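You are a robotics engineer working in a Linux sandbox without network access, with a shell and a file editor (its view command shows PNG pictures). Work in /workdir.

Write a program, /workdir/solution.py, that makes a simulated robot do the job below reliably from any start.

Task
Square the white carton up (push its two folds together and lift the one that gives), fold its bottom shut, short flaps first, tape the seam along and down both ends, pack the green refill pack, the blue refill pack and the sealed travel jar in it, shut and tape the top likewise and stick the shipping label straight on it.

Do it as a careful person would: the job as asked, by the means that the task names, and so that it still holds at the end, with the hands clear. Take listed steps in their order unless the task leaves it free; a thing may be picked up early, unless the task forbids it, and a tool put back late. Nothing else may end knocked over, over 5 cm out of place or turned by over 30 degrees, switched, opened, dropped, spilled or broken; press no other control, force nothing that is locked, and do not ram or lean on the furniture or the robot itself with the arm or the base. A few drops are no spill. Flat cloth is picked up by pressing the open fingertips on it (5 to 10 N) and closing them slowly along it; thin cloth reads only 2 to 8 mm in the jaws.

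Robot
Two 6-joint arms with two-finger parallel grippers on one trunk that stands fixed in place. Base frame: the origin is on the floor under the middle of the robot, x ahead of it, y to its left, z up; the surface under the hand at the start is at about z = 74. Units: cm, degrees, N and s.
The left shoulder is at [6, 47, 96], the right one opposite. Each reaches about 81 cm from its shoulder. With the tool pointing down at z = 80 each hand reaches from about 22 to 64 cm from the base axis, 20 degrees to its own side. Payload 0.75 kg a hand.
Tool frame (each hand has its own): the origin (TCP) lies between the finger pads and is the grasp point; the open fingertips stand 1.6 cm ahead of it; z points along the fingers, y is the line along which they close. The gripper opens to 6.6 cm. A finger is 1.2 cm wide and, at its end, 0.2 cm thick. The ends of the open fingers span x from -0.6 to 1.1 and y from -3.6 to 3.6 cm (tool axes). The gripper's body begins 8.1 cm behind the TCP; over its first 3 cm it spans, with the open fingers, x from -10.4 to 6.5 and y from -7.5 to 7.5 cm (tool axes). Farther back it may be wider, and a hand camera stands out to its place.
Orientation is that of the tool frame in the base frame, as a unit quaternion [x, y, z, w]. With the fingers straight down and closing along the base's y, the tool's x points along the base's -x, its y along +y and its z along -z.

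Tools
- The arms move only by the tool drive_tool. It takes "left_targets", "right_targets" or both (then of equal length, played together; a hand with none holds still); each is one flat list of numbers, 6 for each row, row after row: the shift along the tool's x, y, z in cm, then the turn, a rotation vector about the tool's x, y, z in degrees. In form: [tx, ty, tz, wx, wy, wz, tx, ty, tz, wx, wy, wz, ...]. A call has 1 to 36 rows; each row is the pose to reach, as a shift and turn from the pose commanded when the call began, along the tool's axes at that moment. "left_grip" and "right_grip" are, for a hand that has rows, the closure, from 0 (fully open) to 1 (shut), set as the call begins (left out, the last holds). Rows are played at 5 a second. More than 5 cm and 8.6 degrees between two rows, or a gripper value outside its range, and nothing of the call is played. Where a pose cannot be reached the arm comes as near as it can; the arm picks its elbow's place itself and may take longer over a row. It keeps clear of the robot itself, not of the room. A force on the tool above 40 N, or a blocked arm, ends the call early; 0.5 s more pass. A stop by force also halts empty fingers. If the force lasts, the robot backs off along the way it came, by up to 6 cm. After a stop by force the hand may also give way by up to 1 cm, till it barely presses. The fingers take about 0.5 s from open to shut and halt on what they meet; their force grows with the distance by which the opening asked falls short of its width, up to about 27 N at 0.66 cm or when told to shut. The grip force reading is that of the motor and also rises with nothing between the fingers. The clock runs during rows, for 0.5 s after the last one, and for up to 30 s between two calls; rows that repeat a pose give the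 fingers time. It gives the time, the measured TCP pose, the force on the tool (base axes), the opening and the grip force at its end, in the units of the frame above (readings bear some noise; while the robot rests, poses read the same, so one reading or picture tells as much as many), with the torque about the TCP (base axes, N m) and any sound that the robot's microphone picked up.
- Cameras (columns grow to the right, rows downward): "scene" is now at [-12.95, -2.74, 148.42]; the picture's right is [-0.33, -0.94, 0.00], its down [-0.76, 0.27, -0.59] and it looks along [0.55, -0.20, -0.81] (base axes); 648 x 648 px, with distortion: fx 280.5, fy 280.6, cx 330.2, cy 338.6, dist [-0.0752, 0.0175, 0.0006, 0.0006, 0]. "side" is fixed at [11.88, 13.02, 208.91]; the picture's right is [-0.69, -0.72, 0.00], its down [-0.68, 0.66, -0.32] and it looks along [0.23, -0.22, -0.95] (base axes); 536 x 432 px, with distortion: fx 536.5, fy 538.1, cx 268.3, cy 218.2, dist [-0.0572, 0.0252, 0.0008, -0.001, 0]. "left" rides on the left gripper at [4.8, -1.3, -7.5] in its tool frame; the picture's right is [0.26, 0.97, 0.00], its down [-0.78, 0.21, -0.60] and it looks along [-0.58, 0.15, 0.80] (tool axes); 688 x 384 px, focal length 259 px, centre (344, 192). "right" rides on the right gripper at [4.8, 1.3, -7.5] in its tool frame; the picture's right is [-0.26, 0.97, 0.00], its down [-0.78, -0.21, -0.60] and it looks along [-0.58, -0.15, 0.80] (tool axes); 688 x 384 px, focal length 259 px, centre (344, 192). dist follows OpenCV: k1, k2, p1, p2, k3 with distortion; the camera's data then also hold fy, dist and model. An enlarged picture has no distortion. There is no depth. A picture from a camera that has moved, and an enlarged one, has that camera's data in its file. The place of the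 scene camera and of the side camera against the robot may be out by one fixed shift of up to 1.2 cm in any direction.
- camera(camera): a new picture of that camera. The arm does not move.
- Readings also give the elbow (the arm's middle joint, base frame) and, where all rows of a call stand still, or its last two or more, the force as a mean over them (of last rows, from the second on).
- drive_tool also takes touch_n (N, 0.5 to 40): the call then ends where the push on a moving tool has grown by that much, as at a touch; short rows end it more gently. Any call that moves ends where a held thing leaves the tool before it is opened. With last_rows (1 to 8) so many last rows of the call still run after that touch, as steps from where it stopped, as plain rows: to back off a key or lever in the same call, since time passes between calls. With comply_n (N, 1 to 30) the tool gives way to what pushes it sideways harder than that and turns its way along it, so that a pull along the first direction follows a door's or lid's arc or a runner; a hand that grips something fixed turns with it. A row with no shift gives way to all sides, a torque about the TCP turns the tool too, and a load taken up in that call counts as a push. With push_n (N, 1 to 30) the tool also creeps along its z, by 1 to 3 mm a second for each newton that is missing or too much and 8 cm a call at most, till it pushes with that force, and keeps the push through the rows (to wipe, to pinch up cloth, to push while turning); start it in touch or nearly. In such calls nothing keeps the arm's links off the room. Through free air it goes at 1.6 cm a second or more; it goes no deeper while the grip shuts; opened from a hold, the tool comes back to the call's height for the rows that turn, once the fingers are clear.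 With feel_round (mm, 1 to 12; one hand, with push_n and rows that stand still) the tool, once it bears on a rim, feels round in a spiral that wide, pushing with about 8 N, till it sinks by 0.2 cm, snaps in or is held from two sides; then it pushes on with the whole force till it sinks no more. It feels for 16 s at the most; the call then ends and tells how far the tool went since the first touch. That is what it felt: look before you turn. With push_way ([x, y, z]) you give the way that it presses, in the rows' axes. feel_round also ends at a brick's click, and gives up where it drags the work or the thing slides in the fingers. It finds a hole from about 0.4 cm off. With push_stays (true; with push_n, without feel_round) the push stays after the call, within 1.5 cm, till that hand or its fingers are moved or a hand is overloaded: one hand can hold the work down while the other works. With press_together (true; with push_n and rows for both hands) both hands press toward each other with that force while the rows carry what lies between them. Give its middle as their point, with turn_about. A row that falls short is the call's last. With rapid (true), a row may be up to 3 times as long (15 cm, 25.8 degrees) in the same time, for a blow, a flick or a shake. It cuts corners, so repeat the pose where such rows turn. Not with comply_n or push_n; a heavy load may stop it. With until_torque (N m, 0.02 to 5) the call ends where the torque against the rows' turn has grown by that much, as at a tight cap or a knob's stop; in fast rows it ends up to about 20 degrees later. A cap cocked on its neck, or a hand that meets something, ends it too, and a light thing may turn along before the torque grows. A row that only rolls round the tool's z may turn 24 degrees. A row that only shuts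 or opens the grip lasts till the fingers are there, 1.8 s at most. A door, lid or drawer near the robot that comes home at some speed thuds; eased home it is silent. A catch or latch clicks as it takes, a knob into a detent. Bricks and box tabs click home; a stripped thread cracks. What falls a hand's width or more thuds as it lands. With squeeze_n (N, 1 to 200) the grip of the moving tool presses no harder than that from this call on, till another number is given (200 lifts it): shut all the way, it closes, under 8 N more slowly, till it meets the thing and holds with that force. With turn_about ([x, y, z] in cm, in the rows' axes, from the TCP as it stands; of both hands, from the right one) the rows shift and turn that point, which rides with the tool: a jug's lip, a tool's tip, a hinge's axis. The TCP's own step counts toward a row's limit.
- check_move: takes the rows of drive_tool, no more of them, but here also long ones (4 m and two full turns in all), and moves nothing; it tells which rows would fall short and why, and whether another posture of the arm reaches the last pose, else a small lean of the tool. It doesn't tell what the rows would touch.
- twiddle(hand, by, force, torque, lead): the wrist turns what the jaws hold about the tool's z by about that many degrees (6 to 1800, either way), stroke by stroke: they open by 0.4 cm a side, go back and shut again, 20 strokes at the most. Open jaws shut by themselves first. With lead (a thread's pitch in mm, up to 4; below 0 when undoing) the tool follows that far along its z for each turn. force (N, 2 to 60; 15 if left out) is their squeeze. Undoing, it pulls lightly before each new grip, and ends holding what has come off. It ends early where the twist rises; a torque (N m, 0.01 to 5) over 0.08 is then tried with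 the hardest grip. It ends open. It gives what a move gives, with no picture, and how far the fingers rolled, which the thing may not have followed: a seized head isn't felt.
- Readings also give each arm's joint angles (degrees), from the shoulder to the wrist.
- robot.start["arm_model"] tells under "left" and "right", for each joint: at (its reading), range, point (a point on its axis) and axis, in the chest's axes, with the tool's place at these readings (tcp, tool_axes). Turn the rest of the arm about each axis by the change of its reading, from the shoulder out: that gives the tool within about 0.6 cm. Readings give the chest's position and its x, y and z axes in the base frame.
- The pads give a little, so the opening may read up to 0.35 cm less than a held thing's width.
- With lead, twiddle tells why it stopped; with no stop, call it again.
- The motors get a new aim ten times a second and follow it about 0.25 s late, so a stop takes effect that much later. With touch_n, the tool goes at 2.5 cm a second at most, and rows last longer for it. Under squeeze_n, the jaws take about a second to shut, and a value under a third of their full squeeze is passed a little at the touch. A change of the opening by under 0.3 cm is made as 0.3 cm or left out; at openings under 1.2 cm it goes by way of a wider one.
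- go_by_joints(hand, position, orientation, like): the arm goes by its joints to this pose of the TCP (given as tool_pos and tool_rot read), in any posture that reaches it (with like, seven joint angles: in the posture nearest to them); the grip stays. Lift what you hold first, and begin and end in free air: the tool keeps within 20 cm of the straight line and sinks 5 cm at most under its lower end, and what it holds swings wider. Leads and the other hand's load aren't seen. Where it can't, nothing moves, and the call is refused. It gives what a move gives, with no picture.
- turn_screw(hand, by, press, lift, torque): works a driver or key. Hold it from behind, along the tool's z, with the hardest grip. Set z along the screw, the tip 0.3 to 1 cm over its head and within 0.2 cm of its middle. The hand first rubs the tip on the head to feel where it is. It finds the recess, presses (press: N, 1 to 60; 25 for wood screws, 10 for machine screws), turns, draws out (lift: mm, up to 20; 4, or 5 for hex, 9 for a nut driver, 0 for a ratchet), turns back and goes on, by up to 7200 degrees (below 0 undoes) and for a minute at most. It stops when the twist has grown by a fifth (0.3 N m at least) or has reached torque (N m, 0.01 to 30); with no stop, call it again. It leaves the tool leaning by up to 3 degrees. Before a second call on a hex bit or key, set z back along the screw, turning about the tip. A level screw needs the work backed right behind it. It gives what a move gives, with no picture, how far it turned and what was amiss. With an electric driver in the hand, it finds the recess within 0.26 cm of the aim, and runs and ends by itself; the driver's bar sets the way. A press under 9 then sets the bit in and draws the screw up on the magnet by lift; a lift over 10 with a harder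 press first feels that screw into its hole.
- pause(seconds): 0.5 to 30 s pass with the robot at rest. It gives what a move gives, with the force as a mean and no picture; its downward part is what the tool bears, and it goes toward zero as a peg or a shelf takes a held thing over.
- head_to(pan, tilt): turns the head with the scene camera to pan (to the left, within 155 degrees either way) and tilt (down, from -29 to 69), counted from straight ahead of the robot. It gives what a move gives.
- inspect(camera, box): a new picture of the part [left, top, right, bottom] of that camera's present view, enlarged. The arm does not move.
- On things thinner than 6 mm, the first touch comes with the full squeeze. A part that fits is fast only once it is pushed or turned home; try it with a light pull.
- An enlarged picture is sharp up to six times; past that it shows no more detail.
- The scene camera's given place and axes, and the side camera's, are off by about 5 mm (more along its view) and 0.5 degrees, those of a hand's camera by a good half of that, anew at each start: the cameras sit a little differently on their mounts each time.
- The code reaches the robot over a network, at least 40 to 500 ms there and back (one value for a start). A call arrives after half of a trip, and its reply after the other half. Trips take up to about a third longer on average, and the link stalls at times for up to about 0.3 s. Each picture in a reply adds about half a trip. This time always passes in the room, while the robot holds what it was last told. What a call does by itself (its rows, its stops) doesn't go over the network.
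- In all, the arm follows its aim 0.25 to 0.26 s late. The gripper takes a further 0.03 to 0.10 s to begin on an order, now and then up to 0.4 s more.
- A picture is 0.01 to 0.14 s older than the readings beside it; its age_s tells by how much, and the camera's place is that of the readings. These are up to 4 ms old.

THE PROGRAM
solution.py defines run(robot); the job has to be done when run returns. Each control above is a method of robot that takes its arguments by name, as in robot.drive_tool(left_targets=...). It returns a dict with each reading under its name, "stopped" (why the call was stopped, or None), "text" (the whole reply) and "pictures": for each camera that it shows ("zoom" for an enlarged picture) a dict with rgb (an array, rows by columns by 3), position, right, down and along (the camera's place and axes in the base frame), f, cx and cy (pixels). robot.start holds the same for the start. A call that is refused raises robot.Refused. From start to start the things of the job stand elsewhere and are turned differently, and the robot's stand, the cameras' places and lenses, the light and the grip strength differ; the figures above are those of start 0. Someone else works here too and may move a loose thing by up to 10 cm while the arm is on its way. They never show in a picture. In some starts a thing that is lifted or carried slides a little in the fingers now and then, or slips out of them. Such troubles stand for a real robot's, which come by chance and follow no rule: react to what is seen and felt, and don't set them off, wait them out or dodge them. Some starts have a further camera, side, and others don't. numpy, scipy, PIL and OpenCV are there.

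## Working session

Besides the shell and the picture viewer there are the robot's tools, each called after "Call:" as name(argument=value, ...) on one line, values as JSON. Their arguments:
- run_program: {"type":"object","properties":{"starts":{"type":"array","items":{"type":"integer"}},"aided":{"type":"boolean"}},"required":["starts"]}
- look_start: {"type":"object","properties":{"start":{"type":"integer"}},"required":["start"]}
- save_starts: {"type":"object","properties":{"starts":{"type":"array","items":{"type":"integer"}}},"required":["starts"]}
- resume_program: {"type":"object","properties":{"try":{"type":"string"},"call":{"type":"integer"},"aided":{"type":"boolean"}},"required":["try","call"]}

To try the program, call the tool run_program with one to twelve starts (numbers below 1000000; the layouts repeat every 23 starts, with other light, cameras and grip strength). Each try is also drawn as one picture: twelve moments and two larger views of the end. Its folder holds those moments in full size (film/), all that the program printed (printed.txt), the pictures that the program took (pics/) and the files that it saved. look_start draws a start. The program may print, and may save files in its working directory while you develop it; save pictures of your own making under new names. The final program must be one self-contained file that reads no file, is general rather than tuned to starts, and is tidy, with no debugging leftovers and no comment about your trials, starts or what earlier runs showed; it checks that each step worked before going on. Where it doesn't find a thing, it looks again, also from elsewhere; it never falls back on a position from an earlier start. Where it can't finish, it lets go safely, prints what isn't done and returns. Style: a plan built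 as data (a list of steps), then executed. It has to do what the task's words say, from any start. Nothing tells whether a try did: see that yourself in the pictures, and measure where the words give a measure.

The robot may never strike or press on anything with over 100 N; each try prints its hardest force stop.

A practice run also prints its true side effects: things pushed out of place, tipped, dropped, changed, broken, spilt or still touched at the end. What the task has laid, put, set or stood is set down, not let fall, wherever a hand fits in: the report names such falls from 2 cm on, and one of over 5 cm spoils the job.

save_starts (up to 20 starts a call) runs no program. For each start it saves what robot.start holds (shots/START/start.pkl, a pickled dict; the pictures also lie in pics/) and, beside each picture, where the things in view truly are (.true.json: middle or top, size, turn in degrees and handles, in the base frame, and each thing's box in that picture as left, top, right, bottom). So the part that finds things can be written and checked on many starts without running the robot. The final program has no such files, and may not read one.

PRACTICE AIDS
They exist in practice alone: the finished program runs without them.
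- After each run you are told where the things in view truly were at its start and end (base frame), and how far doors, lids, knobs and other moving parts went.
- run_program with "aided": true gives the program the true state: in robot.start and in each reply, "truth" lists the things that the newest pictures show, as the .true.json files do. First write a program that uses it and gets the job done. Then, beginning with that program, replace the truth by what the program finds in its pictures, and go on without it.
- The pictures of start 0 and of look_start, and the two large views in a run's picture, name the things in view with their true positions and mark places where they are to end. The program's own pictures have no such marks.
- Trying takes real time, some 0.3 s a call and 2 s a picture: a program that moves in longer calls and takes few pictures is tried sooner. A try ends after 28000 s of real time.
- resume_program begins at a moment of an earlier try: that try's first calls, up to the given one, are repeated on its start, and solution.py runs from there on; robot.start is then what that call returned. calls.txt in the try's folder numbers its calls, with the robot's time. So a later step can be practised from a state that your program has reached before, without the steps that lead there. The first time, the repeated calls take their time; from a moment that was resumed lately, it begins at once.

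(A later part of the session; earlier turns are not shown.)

```bash
cd /workdir; cat src/b_arm.py src/a_geo.py
```

```text
# ---------------------------------------------------------------- arms

UPPER, BEND, FORE, HAND = 30.594, 11.31, 30.0, 19.97
JOINT_LOW = vec(-175, -104, 2, -175, 8, -175)
JOINT_HIGH = vec(175, 70, 178, 175, 126, 175)
REACH = 59.0
FLANGE = frame(HAND * X, X, Y)
TIP, OPEN = vec(0.35, 0, 1.6), 6.6
PLATFORM = (shift(-15, 0, 78), vec(30, 70, 5.3))
MAST = (shift(-15, 0, 115), vec(6, 6, 40))
FINGER_BALLS = [(0.3, 0.2, 1.0, 0.6), (0, 0.5, -1.2, 1.3), (0, 1.0, -4.6, 2.6)]
BODY_BALLS = [(0, y, -8.9, 2.6) for y in (-5.5, -2, 2, 5.5)] + [
    (-0.4, 0, -12, 3), (-5, 0, -12.5, 1.8), (-8.2, 0, -12.4, 3.1), (0, 0, -16, 3.6), (0, 0, -20, 4)]


def tool(tip, z, y):
    """The pose with the middle of the fingertips at `tip`, pointing along z, closing along y."""
    return frame(tip, z, y) @ shift(-TIP)


def slanted(tip, swing, dip):
    """The hand pointing along y, swung toward x and dipped; its jaws are level, its big camera below."""
    return shift(tip) @ spin(Z, -swing) @ spin(X, -dip) @ tool(0 * Z, Y, X)


def rolled(way, angle):
    """The same way with the hand rolled about its fingertips."""
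    return np.asarray(way) @ spin(Z, angle, TIP)


def either(way, swings=(0,)):
    """A way with both rolls of the hand, and swung about the upright through the fingertips."""
    ways = [[spin(Z, swing, carry(pose, TIP)) @ pose for pose in way] for swing in swings]
    return np.array([rolled(way, roll) for way in ways for roll in (0, 180)])


class Arm:
    """One arm, always in the posture with the elbow up and the wrist bent forward."""

    def __init__(self, name):
        self.name = name
        self.side = 1 if name == 'left' else -1
        self.shoulder = vec(6, 47 * self.side, 96)
        self.zero = np.zeros(9)            # errors of the joint readings, then of the mount
        self.sag = np.zeros(6)             # by how much the joints stay off their command
        self.load = np.zeros((0, 4))       # balls around what the hand carries, in tool axes
        self.read = self.sent = None       # measured and commanded pose, as the motors have them
        self.gap, self.force, self.adrift = OPEN, 0 * Z, False

    def chain(self, q):
        """The elbow's place and the tool's pose at these joint angles."""
        q = np.moveaxis(q, -1, 0)
        elbow = shift(self.shoulder) @ spin(Z, q[0]) @ spin(Y, q[1] + BEND) @ shift(UPPER * Z)
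        wrist = elbow @ spin(Y, q[2] - BEND - 90) @ shift(FORE * X)
        return spot(elbow), wrist @ spin(X, q[3]) @ spin(Y, q[4]) @ spin(X, q[5]) @ FLANGE

    def wrist(self, pose):
        return spot(pose) - HAND * pose[..., :3, 2] - self.shoulder

    def joints(self, pose):
        pose = np.asarray(pose)
        x, y, z = np.moveaxis(self.wrist(pose), -1, 0)
        fold = (x * x + y * y + z * z - UPPER ** 2 - FORE ** 2) / (2 * UPPER * FORE)
        fold = np.degrees(np.arccos(np.clip(fold, -1, 1)))
        lift = atan(np.hypot(x, y), z) - atan(FORE * sin(fold), UPPER + FORE * cos(fold))
        m = spin(Y, 90 - lift - fold) @ spin(Z, -atan(y, x)) @ pose @ inverse(FLANGE)
        return np.stack([atan(y, x), lift - BEND, fold + BEND, atan(m[..., 1, 0], -m[..., 2, 0]),
                         np.degrees(np.arccos(np.clip(m[..., 0, 0], -1, 1))),
                         atan(m[..., 0, 1], m[..., 0, 2])], -1)

    def true(self, read, zero=None):
        zero = self.zero if zero is None else zero
        return shift(zero[6:]) @ self.chain(self.joints(read) + zero[:6])[1]

    def to_send(self, pose):
        return self.chain(self.joints(shift(-self.zero[6:]) @ pose) - self.zero[:6] - self.sag)[1]

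    @property
    def pose(self):
        return self.true(self.read)

    @property
    def aim(self):
        return self.true(self.sent, self.zero + np.r_[self.sag, 0, 0, 0])

    @property
    def lag(self):
        """The shift that makes up for how far the hand trails its command."""
        return shift(spot(self.aim) - spot(self.pose))

    def pushing(self, way, force):
        """The options of a move that keeps pushing this way."""
        return dict(push_n=force, push_way=(unit(way) @ self.aim[:3, :3]).tolist())

    def ease(self, poses):
        """How far inside its reach and joint limits (4 degrees to the cm) the arm is at each pose."""
        poses = np.asarray(poses)
        q = self.joints(poses)
        limits = np.minimum(q - JOINT_LOW, JOINT_HIGH - q).min(-1) / 4
        return np.minimum(limits, REACH - norm(self.wrist(poses)))

    def passes(self, a, b):
        """Whether the arm can go straight from one pose to the other."""
        poses = np.array([between(a, b, share) for share in np.linspace(0, 1, 12)])
        return self.ease(poses).min() > 0 and np.abs(np.diff(self.joints(poses), axis=0)).max() < 40

    def balls(self, poses, gap=None, loaded=True):
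        """Balls around the fingers, the hand, its load and the forearm."""
        poses = np.asarray(poses)
        gap = self.gap if gap is None else gap
        own = np.array([(x, s * (y + gap / 2), z, r) for x, y, z, r in FINGER_BALLS for s in (-1, 1)]
                       + BODY_BALLS + [(5.1, -1.3 * self.side, -7.6, 1.6)] + list(self.load) * loaded)
        hand = carry(poses, own[:, :3])
        wrist = (self.wrist(poses) + self.shoulder)[..., None, :]
        elbow = self.chain(self.joints(poses))[0][..., None, :]
        places = np.concatenate([hand, wrist + (elbow - wrist) * np.linspace(0.2, 1, 5)[:, None]], -2)
        radii = np.broadcast_to(np.r_[own[:, 3], [4.0] * 5][:, None], places.shape[:-1] + (1,))
        return np.concatenate([places, radii], -1)


def ball_gap(these, those):
    """The least gap between two sets of balls."""
    apart = norm(these[..., :, None, :3] - those[..., None, :, :3])
    return (apart - these[..., :, None, 3] - those[..., None, :, 3]).min((-1, -2))


class Driver:
    """Moves the two arms along lines, and through free air around the things on the table."""

    def __init__(self, robot):
        self.robot = robot
        self.left, self.right = self.arms = Arm('left'), Arm('right')
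        self.blocks = {}                   # name -> box that the arms keep clear of
        self.heard = ''
        self.note(robot.start)
        for arm in self.arms:
            arm.sent, arm.adrift = arm.read, True

    def other(self, arm):
        return self.right if arm is self.left else self.left

    def note(self, reply):
        self.reply = reply
        self.heard += ' '.join(line for line in reply.get('text', '').split('\n') if 'heard' in line)
        for arm in self.arms:
            arm.read = shift(reply[arm.name + '_tool_pos'])
            arm.read[:3, :3] = Rotation.from_quat(reply[arm.name + '_tool_rot']).as_matrix()
            arm.gap = reply[arm.name + '_width']
            arm.force = np.array(reply[arm.name + '_contact_force'])

    def play(self, paths, gaps=None, **options):
        """Play rows of poses, {arm: poses}; tells whether they all ran."""
        count = max(map(len, paths.values()))
        for arm, path in paths.items():
            if arm.ease(path).min() < -1.2:
                raise Trouble(f'the {arm.name} arm cannot reach far enough')
        paths = {arm: arm.to_send(np.array(list(path) + [path[-1]] * (count - len(path))))
                 for arm, path in paths.items()}
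        for arm, gap in (gaps or {}).items():
            options[arm.name + '_grip'] = float(np.clip(1 - gap / OPEN, 0, 1))
        for first in range(0, count, 36):
            for arm, path in paths.items():
                rows = inverse(arm.sent) @ path[first:first + 36]
                options[arm.name + '_targets'] = np.hstack([spot(rows), turn_of(rows)]).ravel().tolist()
            self.note(self.robot.drive_tool(**options))
            short = bool(self.reply['stopped']) or 'out of reach' in self.reply['text']
            for arm, path in paths.items():
                arm.sent = arm.chain(arm.joints(arm.read) - arm.sag)[1] if short else path[first:first + 36][-1]
                if 'push_n' in options and not short:
                    way = arm.sent[:3, :3] @ options.get('push_way', Z)
                    crept = shift(way * (0.4 - spot(arm.lag) @ way))
                    arm.sent, paths[arm] = crept @ arm.sent, crept @ path
                arm.adrift |= short or 'push_n' in options
            if short:
                return False
        return True

    def lines(self, ways, gaps=None, step=2.0, turn=6.0, rest=1, **options):
        """Move in straight lines through the poses of {arm: poses}, both arms in step."""
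        ways = {arm: [arm.aim] + list(np.reshape(way, (-1, 4, 4))) for arm, way in ways.items()}
        paths = {arm: [] for arm in ways}
        for i in range(1, min(map(len, ways.values()))):
            count = 1 + int(max(strides(way[i - 1], way[i], step, turn) for way in ways.values()))
            for arm, way in ways.items():
                paths[arm] += [between(way[i - 1], way[i], (k + 1) / count) for k in range(count)]
        return self.play({arm: path + path[-1:] * rest for arm, path in paths.items()}, gaps, **options)

    def line(self, arm, way, gap=None, **options):
        return self.lines({arm: way}, None if gap is None else {arm: gap}, **options)

    def nudge(self, arm, move, **options):
        return self.line(arm, shift(move) @ arm.aim, **options)

    def grip(self, arm, gap, squeeze=200):
        self.line(arm, arm.aim, gap, rest=3 if squeeze == 200 else 6, squeeze_n=squeeze)
        return arm.gap

    def settle(self, arm, goal, within=0.2, axes=(1, 1, 1), **options):
        """Take up the sag and the lag of the soft joints."""
        for _ in range(3):
            miss = (spot(goal) - spot(arm.pose)) * axes
            if norm(miss) < within or norm(miss) > 4.5:
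                break
            self.nudge(arm, miss, **options)

    def room(self, arm, poses, skip=(), gap=None, at_work=False):
        """The least gap between the arm, at each pose, and what it must not touch.

        At work the fingers may touch the table, the hand may come close to it, and the other arm is left out.
        """
        balls = arm.balls(poses, gap)
        boxes = [PLATFORM, MAST] + [box for name, box in self.blocks.items() if name not in skip]
        gaps = [box_gap(box, balls).min(-1) for box in boxes]
        gaps.append(((balls[..., 2] - balls[..., 3])[..., 6 * at_work:].min(-1) - TABLE) * (40 if at_work else 1))
        if not at_work:
            gaps.append(ball_gap(balls, self.other(arm).balls(self.other(arm).pose)) - 1)
        return np.min(gaps, 0)

    def merit(self, arm, ways, skip=(), gap=OPEN):
        """The margin that the arm has all along each way of key poses."""
        ways = np.asarray(ways)
        merit = arm.ease(ways).min(-1)
        if ways.shape[-3] > 1:
            merit = np.where(np.abs(np.diff(arm.joints(ways), axis=-2)).max((-1, -2)) > 150, -20.0, merit)
        merit, hopeful = np.array(merit), merit > -3
        merit[hopeful] = np.minimum(merit[hopeful], self.room(arm, ways[hopeful], skip, gap, True).min(-1))
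        return merit

    def choose(self, arm, ways, skip=(), gap=OPEN):
        """The best of several ways to do one thing; of nearly equal ones, the first."""
        merit = np.minimum(self.merit(arm, ways, skip, gap), 4)
        return np.asarray(ways)[np.argmax(merit > merit.max() - 0.5)]

    def route(self, arm, goal, gap, upright):
        """Poses that lead clear of everything to the goal: the shortest way through a road map."""
        rng = np.random.default_rng(0)
        ends = np.array([arm.aim, goal])
        near = np.minimum(self.room(arm, ends, gap=gap) - 0.3, 2.5)

        def leg(a, b):
            share = np.linspace(0, 1, 3 + int(np.abs(q[a] - q[b]).max() / 2.5))
            if upright:
                return np.array([between(nodes[a], nodes[b], s) for s in share])
            return arm.chain(q[a] + np.outer(share, q[b] - q[a]))[1]

        def free(poses):
            needs = [n + 0.4 * norm(spot(poses) - spot(end)) + 0.05 * norm(turn_of(inverse(end) @ poses))
                     for n, end in zip(near, ends)]
            needed = np.minimum(np.minimum(*needs), 2.5)
            return (self.room(arm, poses, gap=gap) >= needed) & (arm.ease(poses) > -1)

        nodes = list(ends) + [shift(0, 0, up) @ end @ shift(0, 0, -back) for end in ends
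                              for up in (0, 5, 10, 16, 24) for back in (0, 6, 12) if up or back]
        nodes += [shift(rng.normal((-3, 4 * arm.side, 12), 9)) @ between(*ends, rng.random())
                  for _ in range(120)]
        nodes = np.array(nodes)
        nodes = nodes[free(nodes) | (np.arange(len(nodes)) < 2)]
        q = arm.joints(nodes)
        cost = 2 + norm(spot(nodes)[:, None] - spot(nodes)) + 0.15 * norm(q[:, None] - q)
        legs = {}
        for _ in range(600):
            before = dijkstra(cost, indices=0, return_predecessors=True)[1]
            if before[1] < 0:
                break
            way = [1]
            while way[0]:
                way.insert(0, before[way[0]])
            for a, b in zip(way, way[1:]):
                if (a, b) not in legs:
                    legs[a, b] = poses = leg(a, b)
                    if not free(poses).all() or np.abs(np.diff(arm.joints(poses), axis=0)).max() > 40:
                        cost[a, b] = cost[b, a] = 0
                        break
            else:
                return np.concatenate([legs[pair] for pair in zip(way, way[1:])])
        raise Trouble(f'no free way for the {arm.name} arm')

    def travel(self, arm, goal, gap=None, upright=False, step=4.0, turn=7.5):
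        """Go through free air; `upright` keeps a load from being tipped on the way."""
        if arm.ease(goal) < -1:
            raise Trouble(f'the {arm.name} arm cannot reach far enough')
        poses = self.route(arm, goal, max(arm.gap, gap or 0), upright)
        length = np.r_[0, np.cumsum([strides(a, b, step, turn) + 1e-6 for a, b in zip(poses, poses[1:])])]
        marks = np.interp(np.linspace(0, length[-1], 2 + int(length[-1]))[1:], length, np.arange(len(poses)))
        path = [between(poses[int(m)], poses[min(int(m) + 1, len(poses) - 1)], m % 1) for m in marks]
        if not self.play({arm: path + path[-1:]}, None if gap is None else {arm: gap}):
            raise Trouble(f'the {arm.name} arm was stopped on its way')
        if arm.adrift:
            self.note(self.robot.go_by_joints(
                hand=arm.name, position=spot(arm.sent).tolist(), like=self.reply[arm.name + '_joint angles'],
                orientation=Rotation.from_matrix(arm.sent[:3, :3]).as_quat().tolist()))
            arm.adrift = False

    def park(self, arm, gap=None):
        self.travel(arm, frame((22, 52 if arm is self.left else -70, 108), -Z, Y), gap)


"""Square, shut, tape, pack and label a carton with two arms and the scene camera.

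Lengths are in cm and angles in degrees; a pose is a 4 x 4 matrix in the base frame.
The job is the list PLAN at the end of this file.
"""
from itertools import product

import cv2
import numpy as np
from scipy.optimize import least_squares
from scipy.sparse.csgraph import dijkstra
from scipy.spatial.transform import Rotation

X, Y, Z = np.eye(3)
TABLE = 74.0


class Trouble(Exception):
    """A step did not come out as it should."""


# ---------------------------------------------------------------- geometry

def vec(*values):
    return np.array(values, float)


def unit(v):
    return np.asarray(v, float) / np.linalg.norm(v, axis=-1, keepdims=True)


def norm(v):
    return np.linalg.norm(v, axis=-1)


def cos(angle):
    return np.cos(np.radians(angle))


def sin(angle):
    return np.sin(np.radians(angle))


def atan(y, x):
    return np.degrees(np.arctan2(y, x))


def wrap(angle, period=360):
    return (angle + period / 2) % period - period / 2


def shift(*v):
    pose = np.eye(4)
    pose[:3, 3] = np.ravel(v)
    return pose


def spin(axis, angle, at=None):
    """Turn about an axis through the point `at`; many angles give many poses."""
    x, y, z = unit(axis)
    cross = np.array([[0, -z, y, 0], [z, 0, -x, 0], [-y, x, 0, 0], [0, 0, 0, 0]])
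    angle = np.asarray(angle, float)[..., None, None]
    pose = np.eye(4) + sin(angle) * cross + (1 - cos(angle)) * (cross @ cross)
    return pose if at is None else shift(at) @ pose @ shift(-np.asarray(at))


def screw(move, turn):
    """The pose with this shift and this rotation vector."""
    pose = np.eye(4) + np.zeros(np.shape(move)[:-1] + (1, 1))
    pose[..., :3, :3], pose[..., :3, 3] = Rotation.from_rotvec(turn, degrees=True).as_matrix(), move
    return pose


def frame(point, z, y):
    """The pose at `point` with this z axis and its y axis as near to `y` as can be."""
    pose, z = shift(point), unit(z)
    x = unit(np.cross(y, z))
    pose[:3, :3] = np.column_stack([x, np.cross(z, x), z])
    return pose


def level(x, y, z, yaw):
    return shift(x, y, z) @ spin(Z, yaw)


def spot(pose):
    return np.asarray(pose)[..., :3, 3]


def heading(pose):
    return atan(pose[1, 0], pose[0, 0])


def inverse(pose):
    return np.linalg.inv(pose)


def carry(pose, points):
    return np.asarray(points, float) @ np.swapaxes(pose[..., :3, :3], -1, -2) + (
        spot(pose) if pose.ndim == 2 else spot(pose)[..., None, :])


def turn_of(pose):
    return Rotation.from_matrix(pose[..., :3, :3]).as_rotvec(degrees=True)


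def between(a, b, share):
    return shift(share * (spot(b) - spot(a))) @ a @ screw(0 * Z, share * turn_of(inverse(a) @ b))


def strides(a, b, step, turn):
    """How many rows it takes from one pose to another."""
    return max(norm(spot(b) - spot(a)) / step, norm(turn_of(inverse(a) @ b)) / turn)


def corners(half):
    return np.array(list(product(*[(-h, h) for h in half])), float)


def box_gap(box, balls):
    """The gap between a box (pose, half sizes) and balls (x, y, z, radius)."""
    pose, half = box
    over = np.abs((balls[..., :3] - spot(pose)) @ pose[:3, :3]) - half
    return norm(np.maximum(over, 0)) + np.minimum(over.max(-1), 0) - balls[..., 3]
```

```bash
cd /workdir; cat src/e_sight.py src/d_model.py; cat dev/aid.py
```

```text
# ---------------------------------------------------------------- seeing the things

class Sight:
    """Knows where the things are. Each see_ method looks anew and tells whether the thing has moved."""

    def __init__(self, robot):
        self.driver, self.eye = Driver(robot), Eye(robot)
        self.calibration = Calibration(self.driver, self.eye)
        self.goods, self.shear = {}, 2

    def features(self, point, half=None, hand=None, masked=True):
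        """Of the scene camera's picture about a point, or of the picture from a hand."""
        balls = np.concatenate([arm.balls(arm.pose, loaded=False) for arm in self.driver.arms])[:None if masked else 0]
        if hand is None:
            return Features(self.eye.look(point, half), point, balls, self.white)
        view = self.eye.look_from(hand)
        grey = (view.grey > 0.45 * np.percentile(view.grey, 95)) & (np.ptp(view.rgb, axis=2) < 0.25 * view.grey)
        return Features(view, point, balls, np.percentile(view.rgb[grey], 35, axis=0))

    @staticmethod
    def locate(features, model, pose, spread):
        """Fit a rigid model that lies level, near this pose."""
        z, size = pose[2, 3], norm(model[:, :2]).mean()
        found = features.fit(lambda params: posed(levels(params, z), model),
                             (*spot(pose)[:2], heading(pose)), spread, (1, 1, 50 / size))
        return levels(found, z), features.quality(posed(levels(found, z), model))

    def find(self, name, model, pose, spreads, least):
        """Look for a thing ever more widely about this pose, and then closely where it seems to be."""
        size = norm(model[:, :2]).max()
        for spread in spreads:
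            found, quality = self.locate(self.features(spot(pose), max(spread[:2]) + size), model, pose, spread)
            if max(spread[:2]) > 15:
                found, quality = self.locate(self.features(spot(found), 4 + size), model, found, (3, 3, min(15, spread[2])))
            if quality > least:
                return found
        raise Trouble(f'the {name} is not to be seen')

    def see_table(self):
        """The table's colour, which stands for white, and its front edge."""
        view = self.eye.look(vec(40, -10, TABLE), 50)
        xs = np.arange(16, 38, 0.2)
        grid = np.dstack(np.broadcast_arrays(xs, np.arange(-60, 38.0)[:, None], TABLE))
        rgb = view.at(view.pixel(grid))
        self.white = np.nanmedian(rgb[:, xs > 32], (0, 1))
        profile = np.nanmedian(rgb.mean(2), axis=0)
        self.edge = xs[2 + np.argmax(profile[4:] - profile[:-4])]

    def see_all(self):
        self.see_table()
        blocks, middle = self.driver.blocks, self.edge + 18
        for name, half in GOODS.items():
            self.goods.setdefault(name, level(middle, 10, TABLE + half[2], 0))
            self.see_item(name, (24, 32))
        self.set_label(self.find('label', LABEL_MODEL, level(middle + 10, 8, TABLE + 7.5, 0), [(20, 22, 45)], 0.6))
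        self.gun = level(middle + 15, -62, TABLE + GUN_HEIGHT, 0)
        self.see_gun((24, 24, 45))
        self.flat = level(middle, -18, TABLE, -80)
        self.see_lying((18, 18, 32))
        far = carry(self.flat, [(-END, 14, 0), (26, 14, 0)])
        front = max(min(far[:, 0].max() + 1, 62), self.edge + 38)
        blocks['leaflet'] = (shift(front + 15, far[:, 1].mean(), 87), vec(15, 26, 14))
        blocks.pop('unseen', None)

    def set_label(self, label):
        self.label = label
        self.driver.blocks.update(feeder=(label @ shift(2.6, 0, -3.8), FEEDER), label=(label, LABEL - 0.7))

    def set_item(self, name, pose):
        self.goods[name] = pose
        self.driver.blocks[name] = (pose, GOODS[name])

    def see_item(self, name, reach=(12, 12)):
        old, turn = self.goods[name], 0 if name == 'jar' else 180
        new = self.find(name, GOODS_MODELS[name], old, [(*reach, turn), (35, 40, turn)], 0.55)
        self.set_item(name, new @ spin(Z, 180 * round(wrap(heading(old) - heading(new)) / 180)))
        return strides(old, self.goods[name], 0.5, 6) > 1

    def see_item_from(self, arm, name):
        """Tells whether the item lies under the hand."""
        old = self.goods[name]
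        new, self.quality = self.locate(self.features(spot(old), hand=arm), GOODS_MODELS[name], old,
                                        (2, 2, 0 if name == 'jar' else 15))
        if self.quality > 0.42:
            self.set_item(name, new)
        return self.quality > 0.42

    def set_gun(self, gun):
        self.gun = gun
        self.driver.blocks['gun'] = (gun @ shift(-14, 5, 0), vec(15.5, 6.7, GUN_HEIGHT))

    def see_gun(self, spread=(12, 12, 40)):
        self.set_gun(self.find('tape gun', LYING_GUN_MODEL, self.gun, [spread, (30, 30, 60)], 0.5))

    def see_gun_from(self, arm):
        """Tells whether the gun lies under the hand."""
        new, self.quality = self.locate(self.features(carry(self.gun, (-14, 5, 0)), hand=arm), LYING_GUN_MODEL,
                                        self.gun, (2.5, 2.5, 6))
        if self.quality > 0.42:
            self.set_gun(new)
        return self.quality > 0.42

    def set_hold(self, hold):
        self.hold = hold
        self.driver.right.load = placed(hold, GUN_BALLS)

    def see_held_gun(self, slip):
        """Finds how the gun sits in the right hand; `slip` is how far it may have slid there.

        Its distance from the camera is that at which its handle lies between the jaws.
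        """
        arm = self.driver.right
        gun, grip = arm.pose @ self.hold, spot(inverse(self.hold)) * (X + Z) + GUN_GRIP * Y
        middle = carry(gun, (-10, 5, -2.5))
        features = self.features(middle, 16, masked=False)
        sight = frame(middle, middle - features.view.eye, gun[:3, 0])
        ray = sight[:3, 2] @ gun[:3, :3]
        trust = ray / vec(slip, 0.4, slip) ** 2

        def moved(params):
            poses = sight @ screw(params[..., :3] * (X + Y), params[..., [3, 4, 2]]) @ inverse(sight) @ gun
            depth = (spot(inverse(poses) @ arm.pose) - grip) @ trust / (ray @ trust)
            poses[..., :3, 3] += depth[..., None] * sight[:3, 2]
            return poses

        found = np.zeros(5)
        for spread in (4.5, 4.5, 15, 12, 7), (0.5, 0.5, 2, 4, 4):
            found = features.fit(lambda params: posed(moved(params), HELD_GUN_MODEL), found, spread, (1, 1, 8, 12, 15))
        self.quality = features.quality(posed(moved(found), HELD_GUN_MODEL))
        if self.quality < 0.4:
            raise Trouble('the tape gun is not to be seen in the hand')
        self.set_hold(inverse(arm.pose) @ moved(found))

    def fit_carton(self, features, shape, start, spread, steps):
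        """Fit the carton; shape(parameters) gives its pose and its panels."""
        for _ in range(2):
            pose, panels = shape(np.asarray(start, float))
            shown = in_view(carton_model(panels)[:, :3], carry(inverse(pose), features.view.eye), panels)

            def model(params, layout=CARTON_LAYOUT[shown]):
                poses, panels = shape(params)
                return posed(poses, carton_model(panels, layout))

            start = features.fit(model, start, spread, steps)
            spread = np.minimum(spread, np.asarray(steps) * 1.5)
        return start, features.quality(model(start))

    def set_lying(self, flat, shear):
        self.flat, self.shear = flat, shear
        lean, height = SIDE * cos(shear), SIDE * sin(shear) + CARD / 2
        self.driver.blocks['carton'] = (flat @ shift(lean, 0, height), vec(END + abs(lean) + 0.2, WALL + FLAP, height))

    @staticmethod
    def lying_shape(params):
        shear = params[..., 3]
        middle = spin(X, 90 + 0 * shear)
        middle[..., 0, 3], middle[..., 2, 3] = 7.5 * cos(shear), CARD + 7.5 * sin(shear)
        return levels(params, TABLE) @ middle, carton_panels(shear, np.zeros(4), np.zeros(4))

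    def see_lying(self, spread=(11, 11, 25), give=0):
        """`give` is by how much the walls' angle may have changed."""
        old = self.flat
        features = self.features(carry(old, (7.5 * cos(self.shear), 0, 7.5 * sin(self.shear))), 18 + max(spread[:2]))
        found, self.quality = self.fit_carton(features, self.lying_shape, (*spot(old)[:2], heading(old), self.shear),
                                              (*spread, give), (1, 1, 4, 4))
        if self.quality < 0.25:
            raise Trouble('the carton is not to be seen')
        self.set_lying(levels(found, TABLE), found[3])
        return strides(old, self.flat, 1, 4) > 1

    def set_standing(self, top):
        self.top = top
        height = FLAP * max(cos(self.flaps).max(), 0.05)
        self.driver.blocks['carton'] = (top @ shift(0, 0, height - 14), vec(END + 0.5, SIDE + 0.5, 14))

    def standing_shape(self, params):
        lower = np.full(4, 0 if self.top[2, 3] > ON_BOTTOM + 1 else 90)
        return levels(params, self.top[2, 3] - WALL), carton_panels(params[..., 3], params[..., 4:], lower)

    def see_standing(self, spread=(11, 11, 25), give=(30, 30, 30, 30)):
        """`give` is by how much the angles of the left, right, near and far flap may have changed."""
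        old = self.top
        features = self.features(carry(old, -3 * Z), 19 + max(spread[:2]))
        found, self.quality = self.fit_carton(
            features, self.standing_shape, (*spot(old)[:2], heading(old), self.shear, *self.flaps),
            (*spread, 12 * (self.shear != 90), *give), (1, 1, 4, 6, 8, 8, 8, 8))
        if self.quality < 0.25:
            raise Trouble('the carton is not to be seen')
        self.shear, self.flaps = found[3], found[4:]
        self.set_standing(levels(found, old[2, 3]))
        return strides(old, self.top, 1, 4) > 1
# ---------------------------------------------------------------- the things

END, SIDE = 11.175, 7.675          # from the carton's middle to the middle of its end and side walls
WALL, FLAP, CARD = 6.05, 7.6, 0.35  # half the walls' height, the flaps' length, the card's thickness
ON_FLAPS, ON_BOTTOM = TABLE + 2 * WALL + FLAP, TABLE + 2 * WALL + CARD / 2
GOODS = {'green pack': vec(5.75, 2.6, 2), 'blue pack': vec(5.75, 2.6, 2), 'jar': vec(2.8, 2.8, 5.1)}
FEEDER, LABEL = vec(6, 6, 3.7), vec(5.7, 3.8, 0)

# The gun's axes: x runs from the handle to the nose, y toward the roll; the origin is in the roller.
GUN_GRIP, GUN_HEIGHT = vec(-22.7, 3.8, 0), 2.9
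GUN_BALLS = np.array([(x, 3.8, 0, 2) for x in (-28.5, -25, -21.5, -18)] + [(0, 0, z, 1.4) for z in (-1.6, 1.6)]
                     + [(-10.55 + 2.8 * cos(a), 6.2 + 2.8 * sin(a), 0, 3.1) for a in range(0, 360, 60)] + [(-4, 2, 0, 3)])


def tube_balls(shears):
    """Balls along the rims of the lying carton, from the middle of the wall that it lies on."""
    return np.array([(x + up * 2 * SIDE * cos(shear), y, 0.5 + up * 2 * SIDE * sin(shear), 0.3)
                     for shear, x, y, up in product(shears, np.linspace(-END, END, 5), (-13.6, -7, 0, 7, 13.6),
                                                    (0, 0.33, 0.67, 1))])


def box_balls(half, middle=(0, 0, 0)):
    """Small balls all over a box."""
    grid = product(*[np.linspace(-h, h, 2 + int(h / 2.5)) for h in half])
    return np.array([(*(np.array(point) + middle), 0.3) for point in grid])


def placed(pose, balls):
    points = carry(pose, balls[:, :3])
    return np.concatenate([points, np.broadcast_to(balls[:, 3:], points.shape[:-1] + (1,))], -1)


def pack_model(colour):
    return np.concatenate([outline(rectangle(*GOODS['green pack'])),
                           patch((-5.4, -4, -2.3), (-2.2, -1.2, 1.2, 2.2), 2, colour, 2),
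                           patch((-1.4, 0.5, 3, 5.4), (-2.3, 0, 2.3), 2, LIGHT)])


GOODS_MODELS = {
    'green pack': pack_model(GREEN), 'blue pack': pack_model(BLUE),
    'jar': np.concatenate([ring(0, 0, 5.1, 0.4, YELLOW, 2), ring(0, 0, 5.1, 1.05, YELLOW, 2), ring(0, 0, 5.1, 1.3, EDGE),
                           ring(0, 0, 5.1, 1.8, TAN), ring(0, 0, 5.1, 2.85, EDGE, 0.5)])}
LABEL_MODEL = np.concatenate([outline(rectangle(*LABEL)), patch(np.linspace(-5.3, 5.3, 8), (-3.5, 3.5), 0, LIGHT, 1.5),
                              patch(np.linspace(-3, 6.4, 8), (-4.5, 4.5), 0, DARK, 1.5),
                              patch([6.4], (-3, -1, 1, 3), 0, DARK, 1.5)])
LYING_GUN_MODEL = np.concatenate([
    ring(-10.55, 6.2, 2.5, 5.4, EDGE), ring(-10.55, 6.2, 2.5, 3.7, EDGE), ring(-10.55, 6.2, 2.5, 4.6, TAN),
    ring(-10.55, 6.2, 2.5, 2.6, BLUE), ring(0, 0, 2.7, 1.2, EDGE, 2), ring(0, 0, 2.7, 0.7, DARK, 2),
    patch(np.linspace(-29, -17.5, 10), (3.2, 4.4), 1.5, BLUE, 1.5),
    patch(np.linspace(-29, -19, 8), (1.8, 7.2), 1.5, BLUE, -1)])
HELD_GUN_MODEL = np.concatenate([
    outline([(x, y, -3.1) for x, y in ((-17.55, 2.25), (-17.55, 7.75), (-7.2, 7.9), (0.7, 1), (0.1, -0.2), (-4.35, 1))]),
    ring(-10.25, 6.35, -2.55, 5.45, EDGE, 1.5, (22, 160)), ring(-10.25, 6.35, -2.55, 3.7, EDGE, 1, (30, 152)),
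    ring(-10.25, 6.35, 2.5, 5.45, EDGE, 1, (100, 170)), ring(-10.25, 6.35, 0, 5.45, TAN, 1, (110, 170)),
    ring(-10.25, 6.35, -2.55, 4.6, TAN, 0.7, (30, 152)), patch((-21, -20, -19), (3.4, 4.2), -1.5, BLUE)])


def carton_panels(shear, upper, lower):
    """The corner and the two sides of each wall and flap, about the carton's middle.

    `upper` and `lower` are the angles of the left, right, near and far flap at each end.
    """
    along = 11 * X + np.zeros(np.shape(shear) + (3,))
    across = 7.5 * np.stack([cos(shear), sin(shear), 0 * shear], -1)
    panels = []
    for k, (middle, half) in enumerate(((-along, across), (along, -across), (-across, -along), (across, along))):
        out = np.cross(Z, unit(half))
        middle, reach = middle + out * CARD / 2, WALL - 0.4 * (k < 2)
        panels.append((middle - half - reach * Z, 2 * half, 2 * reach * Z + 0 * half))
        half = half - 0.3 * unit(half)
        for up, angles in ((Z, upper), (-Z, lower)):
            angle = np.asarray(angles)[..., k, None]
            panels.append((middle - half + reach * up, 2 * half, FLAP * (up * cos(angle) - out * sin(angle))))
    return np.moveaxis(np.array(panels), (0, 1), (-3, -2))


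def carton_layout():
    """The carton's probes: on which panel each lies, where, along which of its sides, its kind and weight."""
    rows = []
    for panel in range(12):
        count, wall = (7 if panel < 6 else 10), panel % 3 == 0
        for s in (np.arange(count) + 0.5) / count:
            rows += [] if wall else [(panel, s, 0, 1, EDGE, 0.6), (panel, s, 1, 1, EDGE, 1.2)]
        for t in (np.arange(7 if wall else 4) + 0.5) / (7 if wall else 4):
            rows += [(panel, s, t, 2, EDGE, 1) for s in ((0,) if wall else (0, 1))]
        rows += [(panel, s, t, 1, BUSY, -0.7) for s in (0.2, 0.4, 0.6, 0.8) for t in (0.33, 0.67)]
    return np.array(rows)


CARTON_LAYOUT = carton_layout()


def carton_model(panels, layout=CARTON_LAYOUT):
    own = panels[..., layout[:, 0].astype(int), :, :]
    points = own[..., 0, :] + layout[:, 1:2] * own[..., 1, :] + layout[:, 2:3] * own[..., 2, :]
    return probes(points, layout[:, 4], layout[:, 5], unit(np.where(layout[:, 3:4] == 1, own[..., 1, :], own[..., 2, :])))


def in_view(points, eye, panels):
    """Whether no panel stands between the eye and each point."""
    rays = unit(eye - points)[:, None, :, None] + np.zeros((len(panels), 1, 1))
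    sides = np.broadcast_to(np.swapaxes(panels[:, 1:], 1, 2), rays.shape[:-1] + (2,))
    offsets = (points[:, None] - panels[:, 0])[..., None]
    s, t, distance = np.moveaxis(np.linalg.solve(np.concatenate([sides, -rays], -1), offsets)[..., 0], -1, 0)
    return ~((np.abs(s - 0.5) < 0.52) & (np.abs(t - 0.5) < 0.52) & (distance > 0.45)).any(1)


import pickle,base64,time,json,io,zlib
from PIL import Image
np.set_printoptions(precision=1,suppress=True,linewidth=170)
class Count:
    def __init__(s,r,n=0): s._r=r; s.n=n; s.start=r.start; s.Refused=r.Refused; s.T={}; s.time=r.start['time']; s.note(r.start)
    def note(s,r):
        s.time=r.get('time',s.time); s.fresh=r.get('truth') or []
        for t in s.fresh: s.T[t['name'].replace('white carton ','')]=dict(t,time=s.time)
    def __getattr__(s,k):
        f=getattr(s._r,k)
        def g(**kw):
            s.n+=1; r=f(**kw); s.note(r)
            ex=[l for l in r.get('text','').split('\n') if 'heard' in l or 'reach' in l]
            if (r.get('stopped') and 'as was asked' not in r['stopped']) or ex: print('   [%d %s]'%(s.n,k),(r.get('stopped') or '').replace('the force on the tool passed its limit','F').replace('stopped in ','')[:70],[e[:110] for e in ex])
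            if 0: print('   push',[(h[0],r[h+'_contact_force']) for h in('left','right') if h+'_targets' in kw],[l[:200] for l in r['text'].split('\n') if 'push' in l])
            return r
        return g
def P(T): return '(%.1f %.1f %.1f y%.0f)'%(*spot(T),heading(T))
def rep(j,tag,*arms):
    for a in arms or j.driver.arms: print('  ',tag,a.name[0],'tip',carry(a.pose,TIP),'err',spot(a.pose)-spot(a.aim),'F',a.force,'w',a.gap,'ease %.1f'%a.ease(a.pose))
def truth(j):
    r=j.driver.robot; T={}; j.packs={}
    for c in('scene','side'):
        try: r.camera(camera=c)
        except Exception: continue
        for t in r.fresh:
            T[t['name'].replace('white carton ','')]=t
            if t['name']=='refill pack': j.packs[tuple(t['centre'])]=t
    return T
def snap(j,name,point=None,half=22):
    if point is None: point=spot(j.top) if hasattr(j,'top') else carry(j.flat,(6,0,5))
    v=j.eye.look(point,half); j.k=getattr(j,'k',0)+1; n='v%03d_%s'%(j.k,name); Image.fromarray(np.asarray(v.picture['rgb'])).save(n+'.png')
    meta=dict(pic={k:x for k,x in v.picture.items() if k!='rgb'},fix=j.eye.fix,truth=j.driver.robot.fresh,arms=[(a.name,a.pose,a.gap,a.load) for a in j.driver.arms],state={k:x for k,x in j.__dict__.items() if k in('flat','top','shear','gun','goods','edge','hold')},blocks=j.driver.blocks)
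    pickle.dump(meta,open(n+'.pkl','wb')); return v
def angles(T): return ' '.join('%s=%d'%(''.join(x[0] for x in n.split()),t['now']) for n,t in sorted(T.items()) if 'now' in t)
def tube(T):
    """centre, u along front wall, v toward top flaps, shear"""
    g=lambda n:np.array(T[n]['centre']) if n in T else None
    w=[n for n in('left wall','right wall','back wall') if n in T]
    th=T[w[0]]['now'] if w[0]!='back wall' else 180-T[w[0]]['now']; v=-unit(T[w[0]]['axis'])
    n=[n for n in T if n.endswith('flap') and n.startswith(('front','back'))][0]
    u=unit(T[n]['axis'])*(1 if n.startswith('front')==('top' in n) else -1); e=u*cos(th)+np.cross(u,v)*sin(th)
    M=[c+d for c,d in((g('white carton'),e*7.5+np.cross(u,v)*.175),(g('back wall'),-e*7.5-np.cross(u,v)*.175)) if c is not None]
    if not M: M=[c+d for c,d in((g('left wall'),u*END),(g('right wall'),-u*END)) if c is not None]
    return np.mean(M,0),u,v,th
def true_gun(j,T):
    t=T['blue tape gun']; H=np.array(t['handles'][0]); d=unit(np.array(t['centre'])-H)
    y0=j.right.pose[:3,1] if len(j.right.load) or t['tilt']>3 else np.cross(Z,d); y0=unit(y0-d*(d@y0)); best=None
    for y1 in(y0,-y0):
      for ph in np.arange(-15,15.1,0.25):
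        y=spin(d,ph)[:3,:3]@y1; a=d*cos(10.5)-y*sin(10.5); bb=y*cos(10.5)+d*sin(10.5); n=np.cross(a,bb)
        e=wrap(atan(a[1],a[0])-t['yaw'])**2*(a[0]**2+a[1]**2)+(np.degrees(np.arccos(np.clip(n[2],-1,1)))-t['tilt'])**2+0.003*ph*ph+(50 if bb[1]<0 else 0)
        if best is None or e<best[0]: best=(e,a,bb,n)
    e,a,bb,n=best; return frame(H+a*23.15-bb*3.8,n,bb)
def tcar(j):
    T=truth(j)
    try:
        M,u,v,th=tube(T); return M,u,v,th,T
    except Exception: return None,None,None,None,T
LOG=[]
_play=Driver.play
def play(d,paths,*a,**k):
    r=_play(d,paths,*a,**k)
    for arm in paths:
        if not arm.adrift: LOG.append((arm.name,arm.sent,arm.read,arm.force,np.array(d.reply[arm.name+'_ft_torque']),len(arm.load)))
    if getattr(d,'loud',0): print('     [%d]'%d.robot.n,*['%s tip %s err %s F %s w %.1f'%(a.name[0],carry(inverse(d.ref())@a.pose,TIP),(spot(a.pose)-spot(a.aim))@d.ref()[:3,:3],a.force@d.ref()[:3,:3],a.gap) for a in paths],'' if r else 'STOP')
    return r
Driver.play=play
def loud(j,on=1): j.driver.loud=on; Driver.ref=lambda d:j.top if hasattr(j,'top') else j.flat
class Aided(Job):
    def see_item_from(j,arm,name):
        old=j.goods[name]; r=Job.see_item_from(j,arm,name); print('   v%d hand'%j.keep('hand'),name,P(old),'->',P(j.goods[name]),'q %.2f'%j.quality); return r
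    def features(j,*a,**k):
        f=Job.features(j,*a,**k); j.lastview=f.view; return f
    def keep(j,name,T=None):
        v=j.lastview; j.k=getattr(j,'k',0)+1; n='v%03d_%s'%(j.k,name); Image.fromarray(np.asarray(v.picture['rgb'])).save(n+'.png')
        meta=dict(pic={k:x for k,x in v.picture.items() if k!='rgb'},fix=j.eye.fix,truth=T,arms=[(a.name,a.pose,a.gap,a.load) for a in j.driver.arms],state={k:x for k,x in j.__dict__.items() if isinstance(x,(np.ndarray,float,int,dict))},blocks=j.driver.blocks)
        pickle.dump(meta,open(n+'.pkl','wb')); return j.k
    def see_all(j):
        Job.see_all(j); print('edge %.1f'%j.edge,'gun',P(j.gun),'label',P(j.label),[P(g) for g in j.goods.values()])
    def see_item(j,name,*a):
        old=j.goods[name]; m=Job.see_item(j,name,*a)
        if m and not a: print('   moved',name,P(old),P(j.goods[name]))
        return m
    def see_lying(j,*a):
        try: return Job.see_lying(j,*a)
        finally:
            M,u,v,th,T=tcar(j); k=j.keep('lying',T); s=''
            if M is not None: C=M-u*7.5*cos(th); s='true (%.1f %.1f y%.0f) z %.1f sh %.0f'%(C[0],C[1],atan(u[1],u[0]),M[2],th)
            print('   v%d lying'%k,P(j.flat),'sh %.0f q %.2f'%(j.shear,j.quality),s)
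    def see_standing(j,*a,**kw):
        try: return Job.see_standing(j,*a,**kw)
        finally:
            M,u,v,th,T=tcar(j); k=j.keep('top',T); s=''
            if M is not None:
                up=v*np.sign(v[2]); u=u*np.sign(u@j.top[:3,0]); O=M+up*WALL; e='bottom' if v[2]<0 else 'top'
                s='true (%.1f %.1f y%.0f) z %.1f tilt %.0f sh %.0f '%(O[0],O[1],atan(u[1],u[0]),O[2],np.degrees(np.arccos(min(1,up[2]))),th)+angles({n:t for n,t in T.items() if e in n})
            print('   v%d top'%k,P(j.top),'sh %.0f'%j.shear,j.flaps.round(),'q %.2f'%j.quality,s)
def gunrep(j,T,G=None):
    if 'blue tape gun' not in T: return None,'gun unseen'
    G=true_gun(j,T); h=inverse(G)@j.right.pose; g=inverse(j.top)@G
    return G,'grip %s pitch %.0f off %.1f %.1f | roller %s lean %.0f tilt %.1f yaw %.1f'%(spot(h),atan(h[2,2],h[0,2]),np.degrees(np.arcsin(h[0,1])),np.degrees(np.arcsin(h[2,1])),spot(g),atan(-g[0,0],-g[2,0]),np.degrees(np.arcsin(g[2,2])),np.degrees(np.arcsin(g[0,2])))
def shot(j,name,half=22):
    T=truth(j); G,s=gunrep(j,T); j.lastview=j.eye.look(carry(G,(-4,0,0)) if G is not None else spot(j.top),half); j.truegun=G if G is not None else np.eye(4); print('   v%d'%j.keep(name,T),name,s+boxrep(j,T))
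Aided.shot=shot
def _sgf(j,arm):
    old=j.gun; r=Job.see_gun_from(j,arm); k=j.keep('hand'); T=truth(j); print('   v%d hand gun'%k,P(old),'->',P(j.gun),'q %.2f'%j.quality,'true',P(true_gun(j,T)) if 'blue tape gun' in T else ''); return r
Aided.see_gun_from=_sgf
def _shg(j,*a):
    try: Job.see_held_gun(j,*a)
    finally:
        T=truth(j); G,s=gunrep(j,T); j.truegun=G if G is not None else np.eye(4); g=j.right.pose@j.hold; h=inverse(j.hold)
        print('   v%d held'%j.keep('held',T),'q %.2f'%j.quality,'err',(spot(g)-spot(j.truegun))@j.top[:3,:3],s)
Aided.see_held_gun=_shg
def boxrep(j,T):
    try: M,u,v,th=tube(T)
    except Exception: return ''
    up=v*np.sign(v[2]); u=u*np.sign(u@j.top[:3,0]); O=carry(inverse(j.top),M+up*WALL); e='bottom' if v[2]<0 else 'top'
    return ' || box %s y%.0f t%.0f '%(O,wrap(atan(u[1],u[0])-heading(j.top)),np.degrees(np.arccos(min(1,up[2]))))+angles({n:t for n,t in T.items() if e in n and n[0] in 'fb'})
def say(j,k):
    T=truth(j); print(np.round(k,1) if not isinstance(k,str) else k,'fk',spot(inverse(j.top)@j.right.pose@j.hold),gunrep(j,T)[1][5:].replace(' tilt',' t').replace(' yaw',' y')+boxrep(j,T),j.driver.reply['right_ft_torque'][0])
Aided.say=say
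def mark(j,i):
    r=j.driver.robot; keep=j.calibration.sightings,j.eye.whole; j.driver.robot=j.eye.robot=None; j.calibration.sightings=[]
    w=j.eye.whole=View(dict(j.eye.whole.picture,rgb=np.zeros((648,648,3),np.uint8)),j.eye.fix); reply=j.driver.reply; j.driver.reply={k:x for k,x in reply.items() if k not in('pictures','truth')}
    own=lambda o:{k:x for k,x in o.__dict__.items() if k not in('driver','eye','calibration','left','right','arms','whole','robot','sightings','touches') and not isinstance(x,(View,Arm))}
    st=dict(n=r.n,i=i,job=own(j),driver=own(j.driver),left=own(j.left),right=own(j.right),eye=own(j.eye),pic={k:x for k,x in w.picture.items() if k!='rgb'})
    pickle.dump(st,open('mark_%s.pkl'%i,'wb')); j.driver.robot=j.eye.robot=r; j.calibration.sightings,j.eye.whole=keep; j.driver.reply=reply
def begin(robot,cls):
    if 'RESUME' not in globals(): return cls(Count(robot)),0
    st=pickle.loads(base64.b64decode(RESUME)); r=Count(robot,st['n']); j=cls.__new__(cls); j.__dict__.update(st['job'])
    d=j.driver=Driver.__new__(Driver); d.__dict__.update(st['driver']); d.robot=r; d.left,d.right=d.arms=j.left,j.right=Arm('left'),Arm('right'); j.left.__dict__.update(st['left']); j.right.__dict__.update(st['right'])
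    e=j.eye=Eye.__new__(Eye); e.__dict__.update(st['eye']); e.robot=r; e.whole=View(dict(st['pic'],rgb=np.zeros((648,648,3),np.uint8)),e.fix); j.calibration=Calibration(d,e)
    if 'sag' not in st['left']: j.left.sag=j.right.sag=vec(0,.55,.35,0,0,0)
    return j,st['i']
def run(robot):
    j,i0=begin(robot,Aided); loud(j,0)
    for i,(name,*args) in list(enumerate(STEPS))[i0:]:
        t0=time.process_time(); loud(j,name in globals().get('LOUD',()))
        try: (getattr(j,name) if hasattr(j,name) else lambda *a:globals()[name](j,*a))(*args)
        except Trouble as e: print('TROUBLE',name,e); rep(j,'at'); snap(j,'trouble',half=30); return
        pickle.dump(LOG,open('log.pkl','wb')); mark(j,i+1); print('#%d %s done: call %d t=%.0f cpu %.0f margin %.1f'%(i+1,name,j.driver.robot.n,j.driver.robot.time,time.process_time()-t0,getattr(j,'margin',0)))
```

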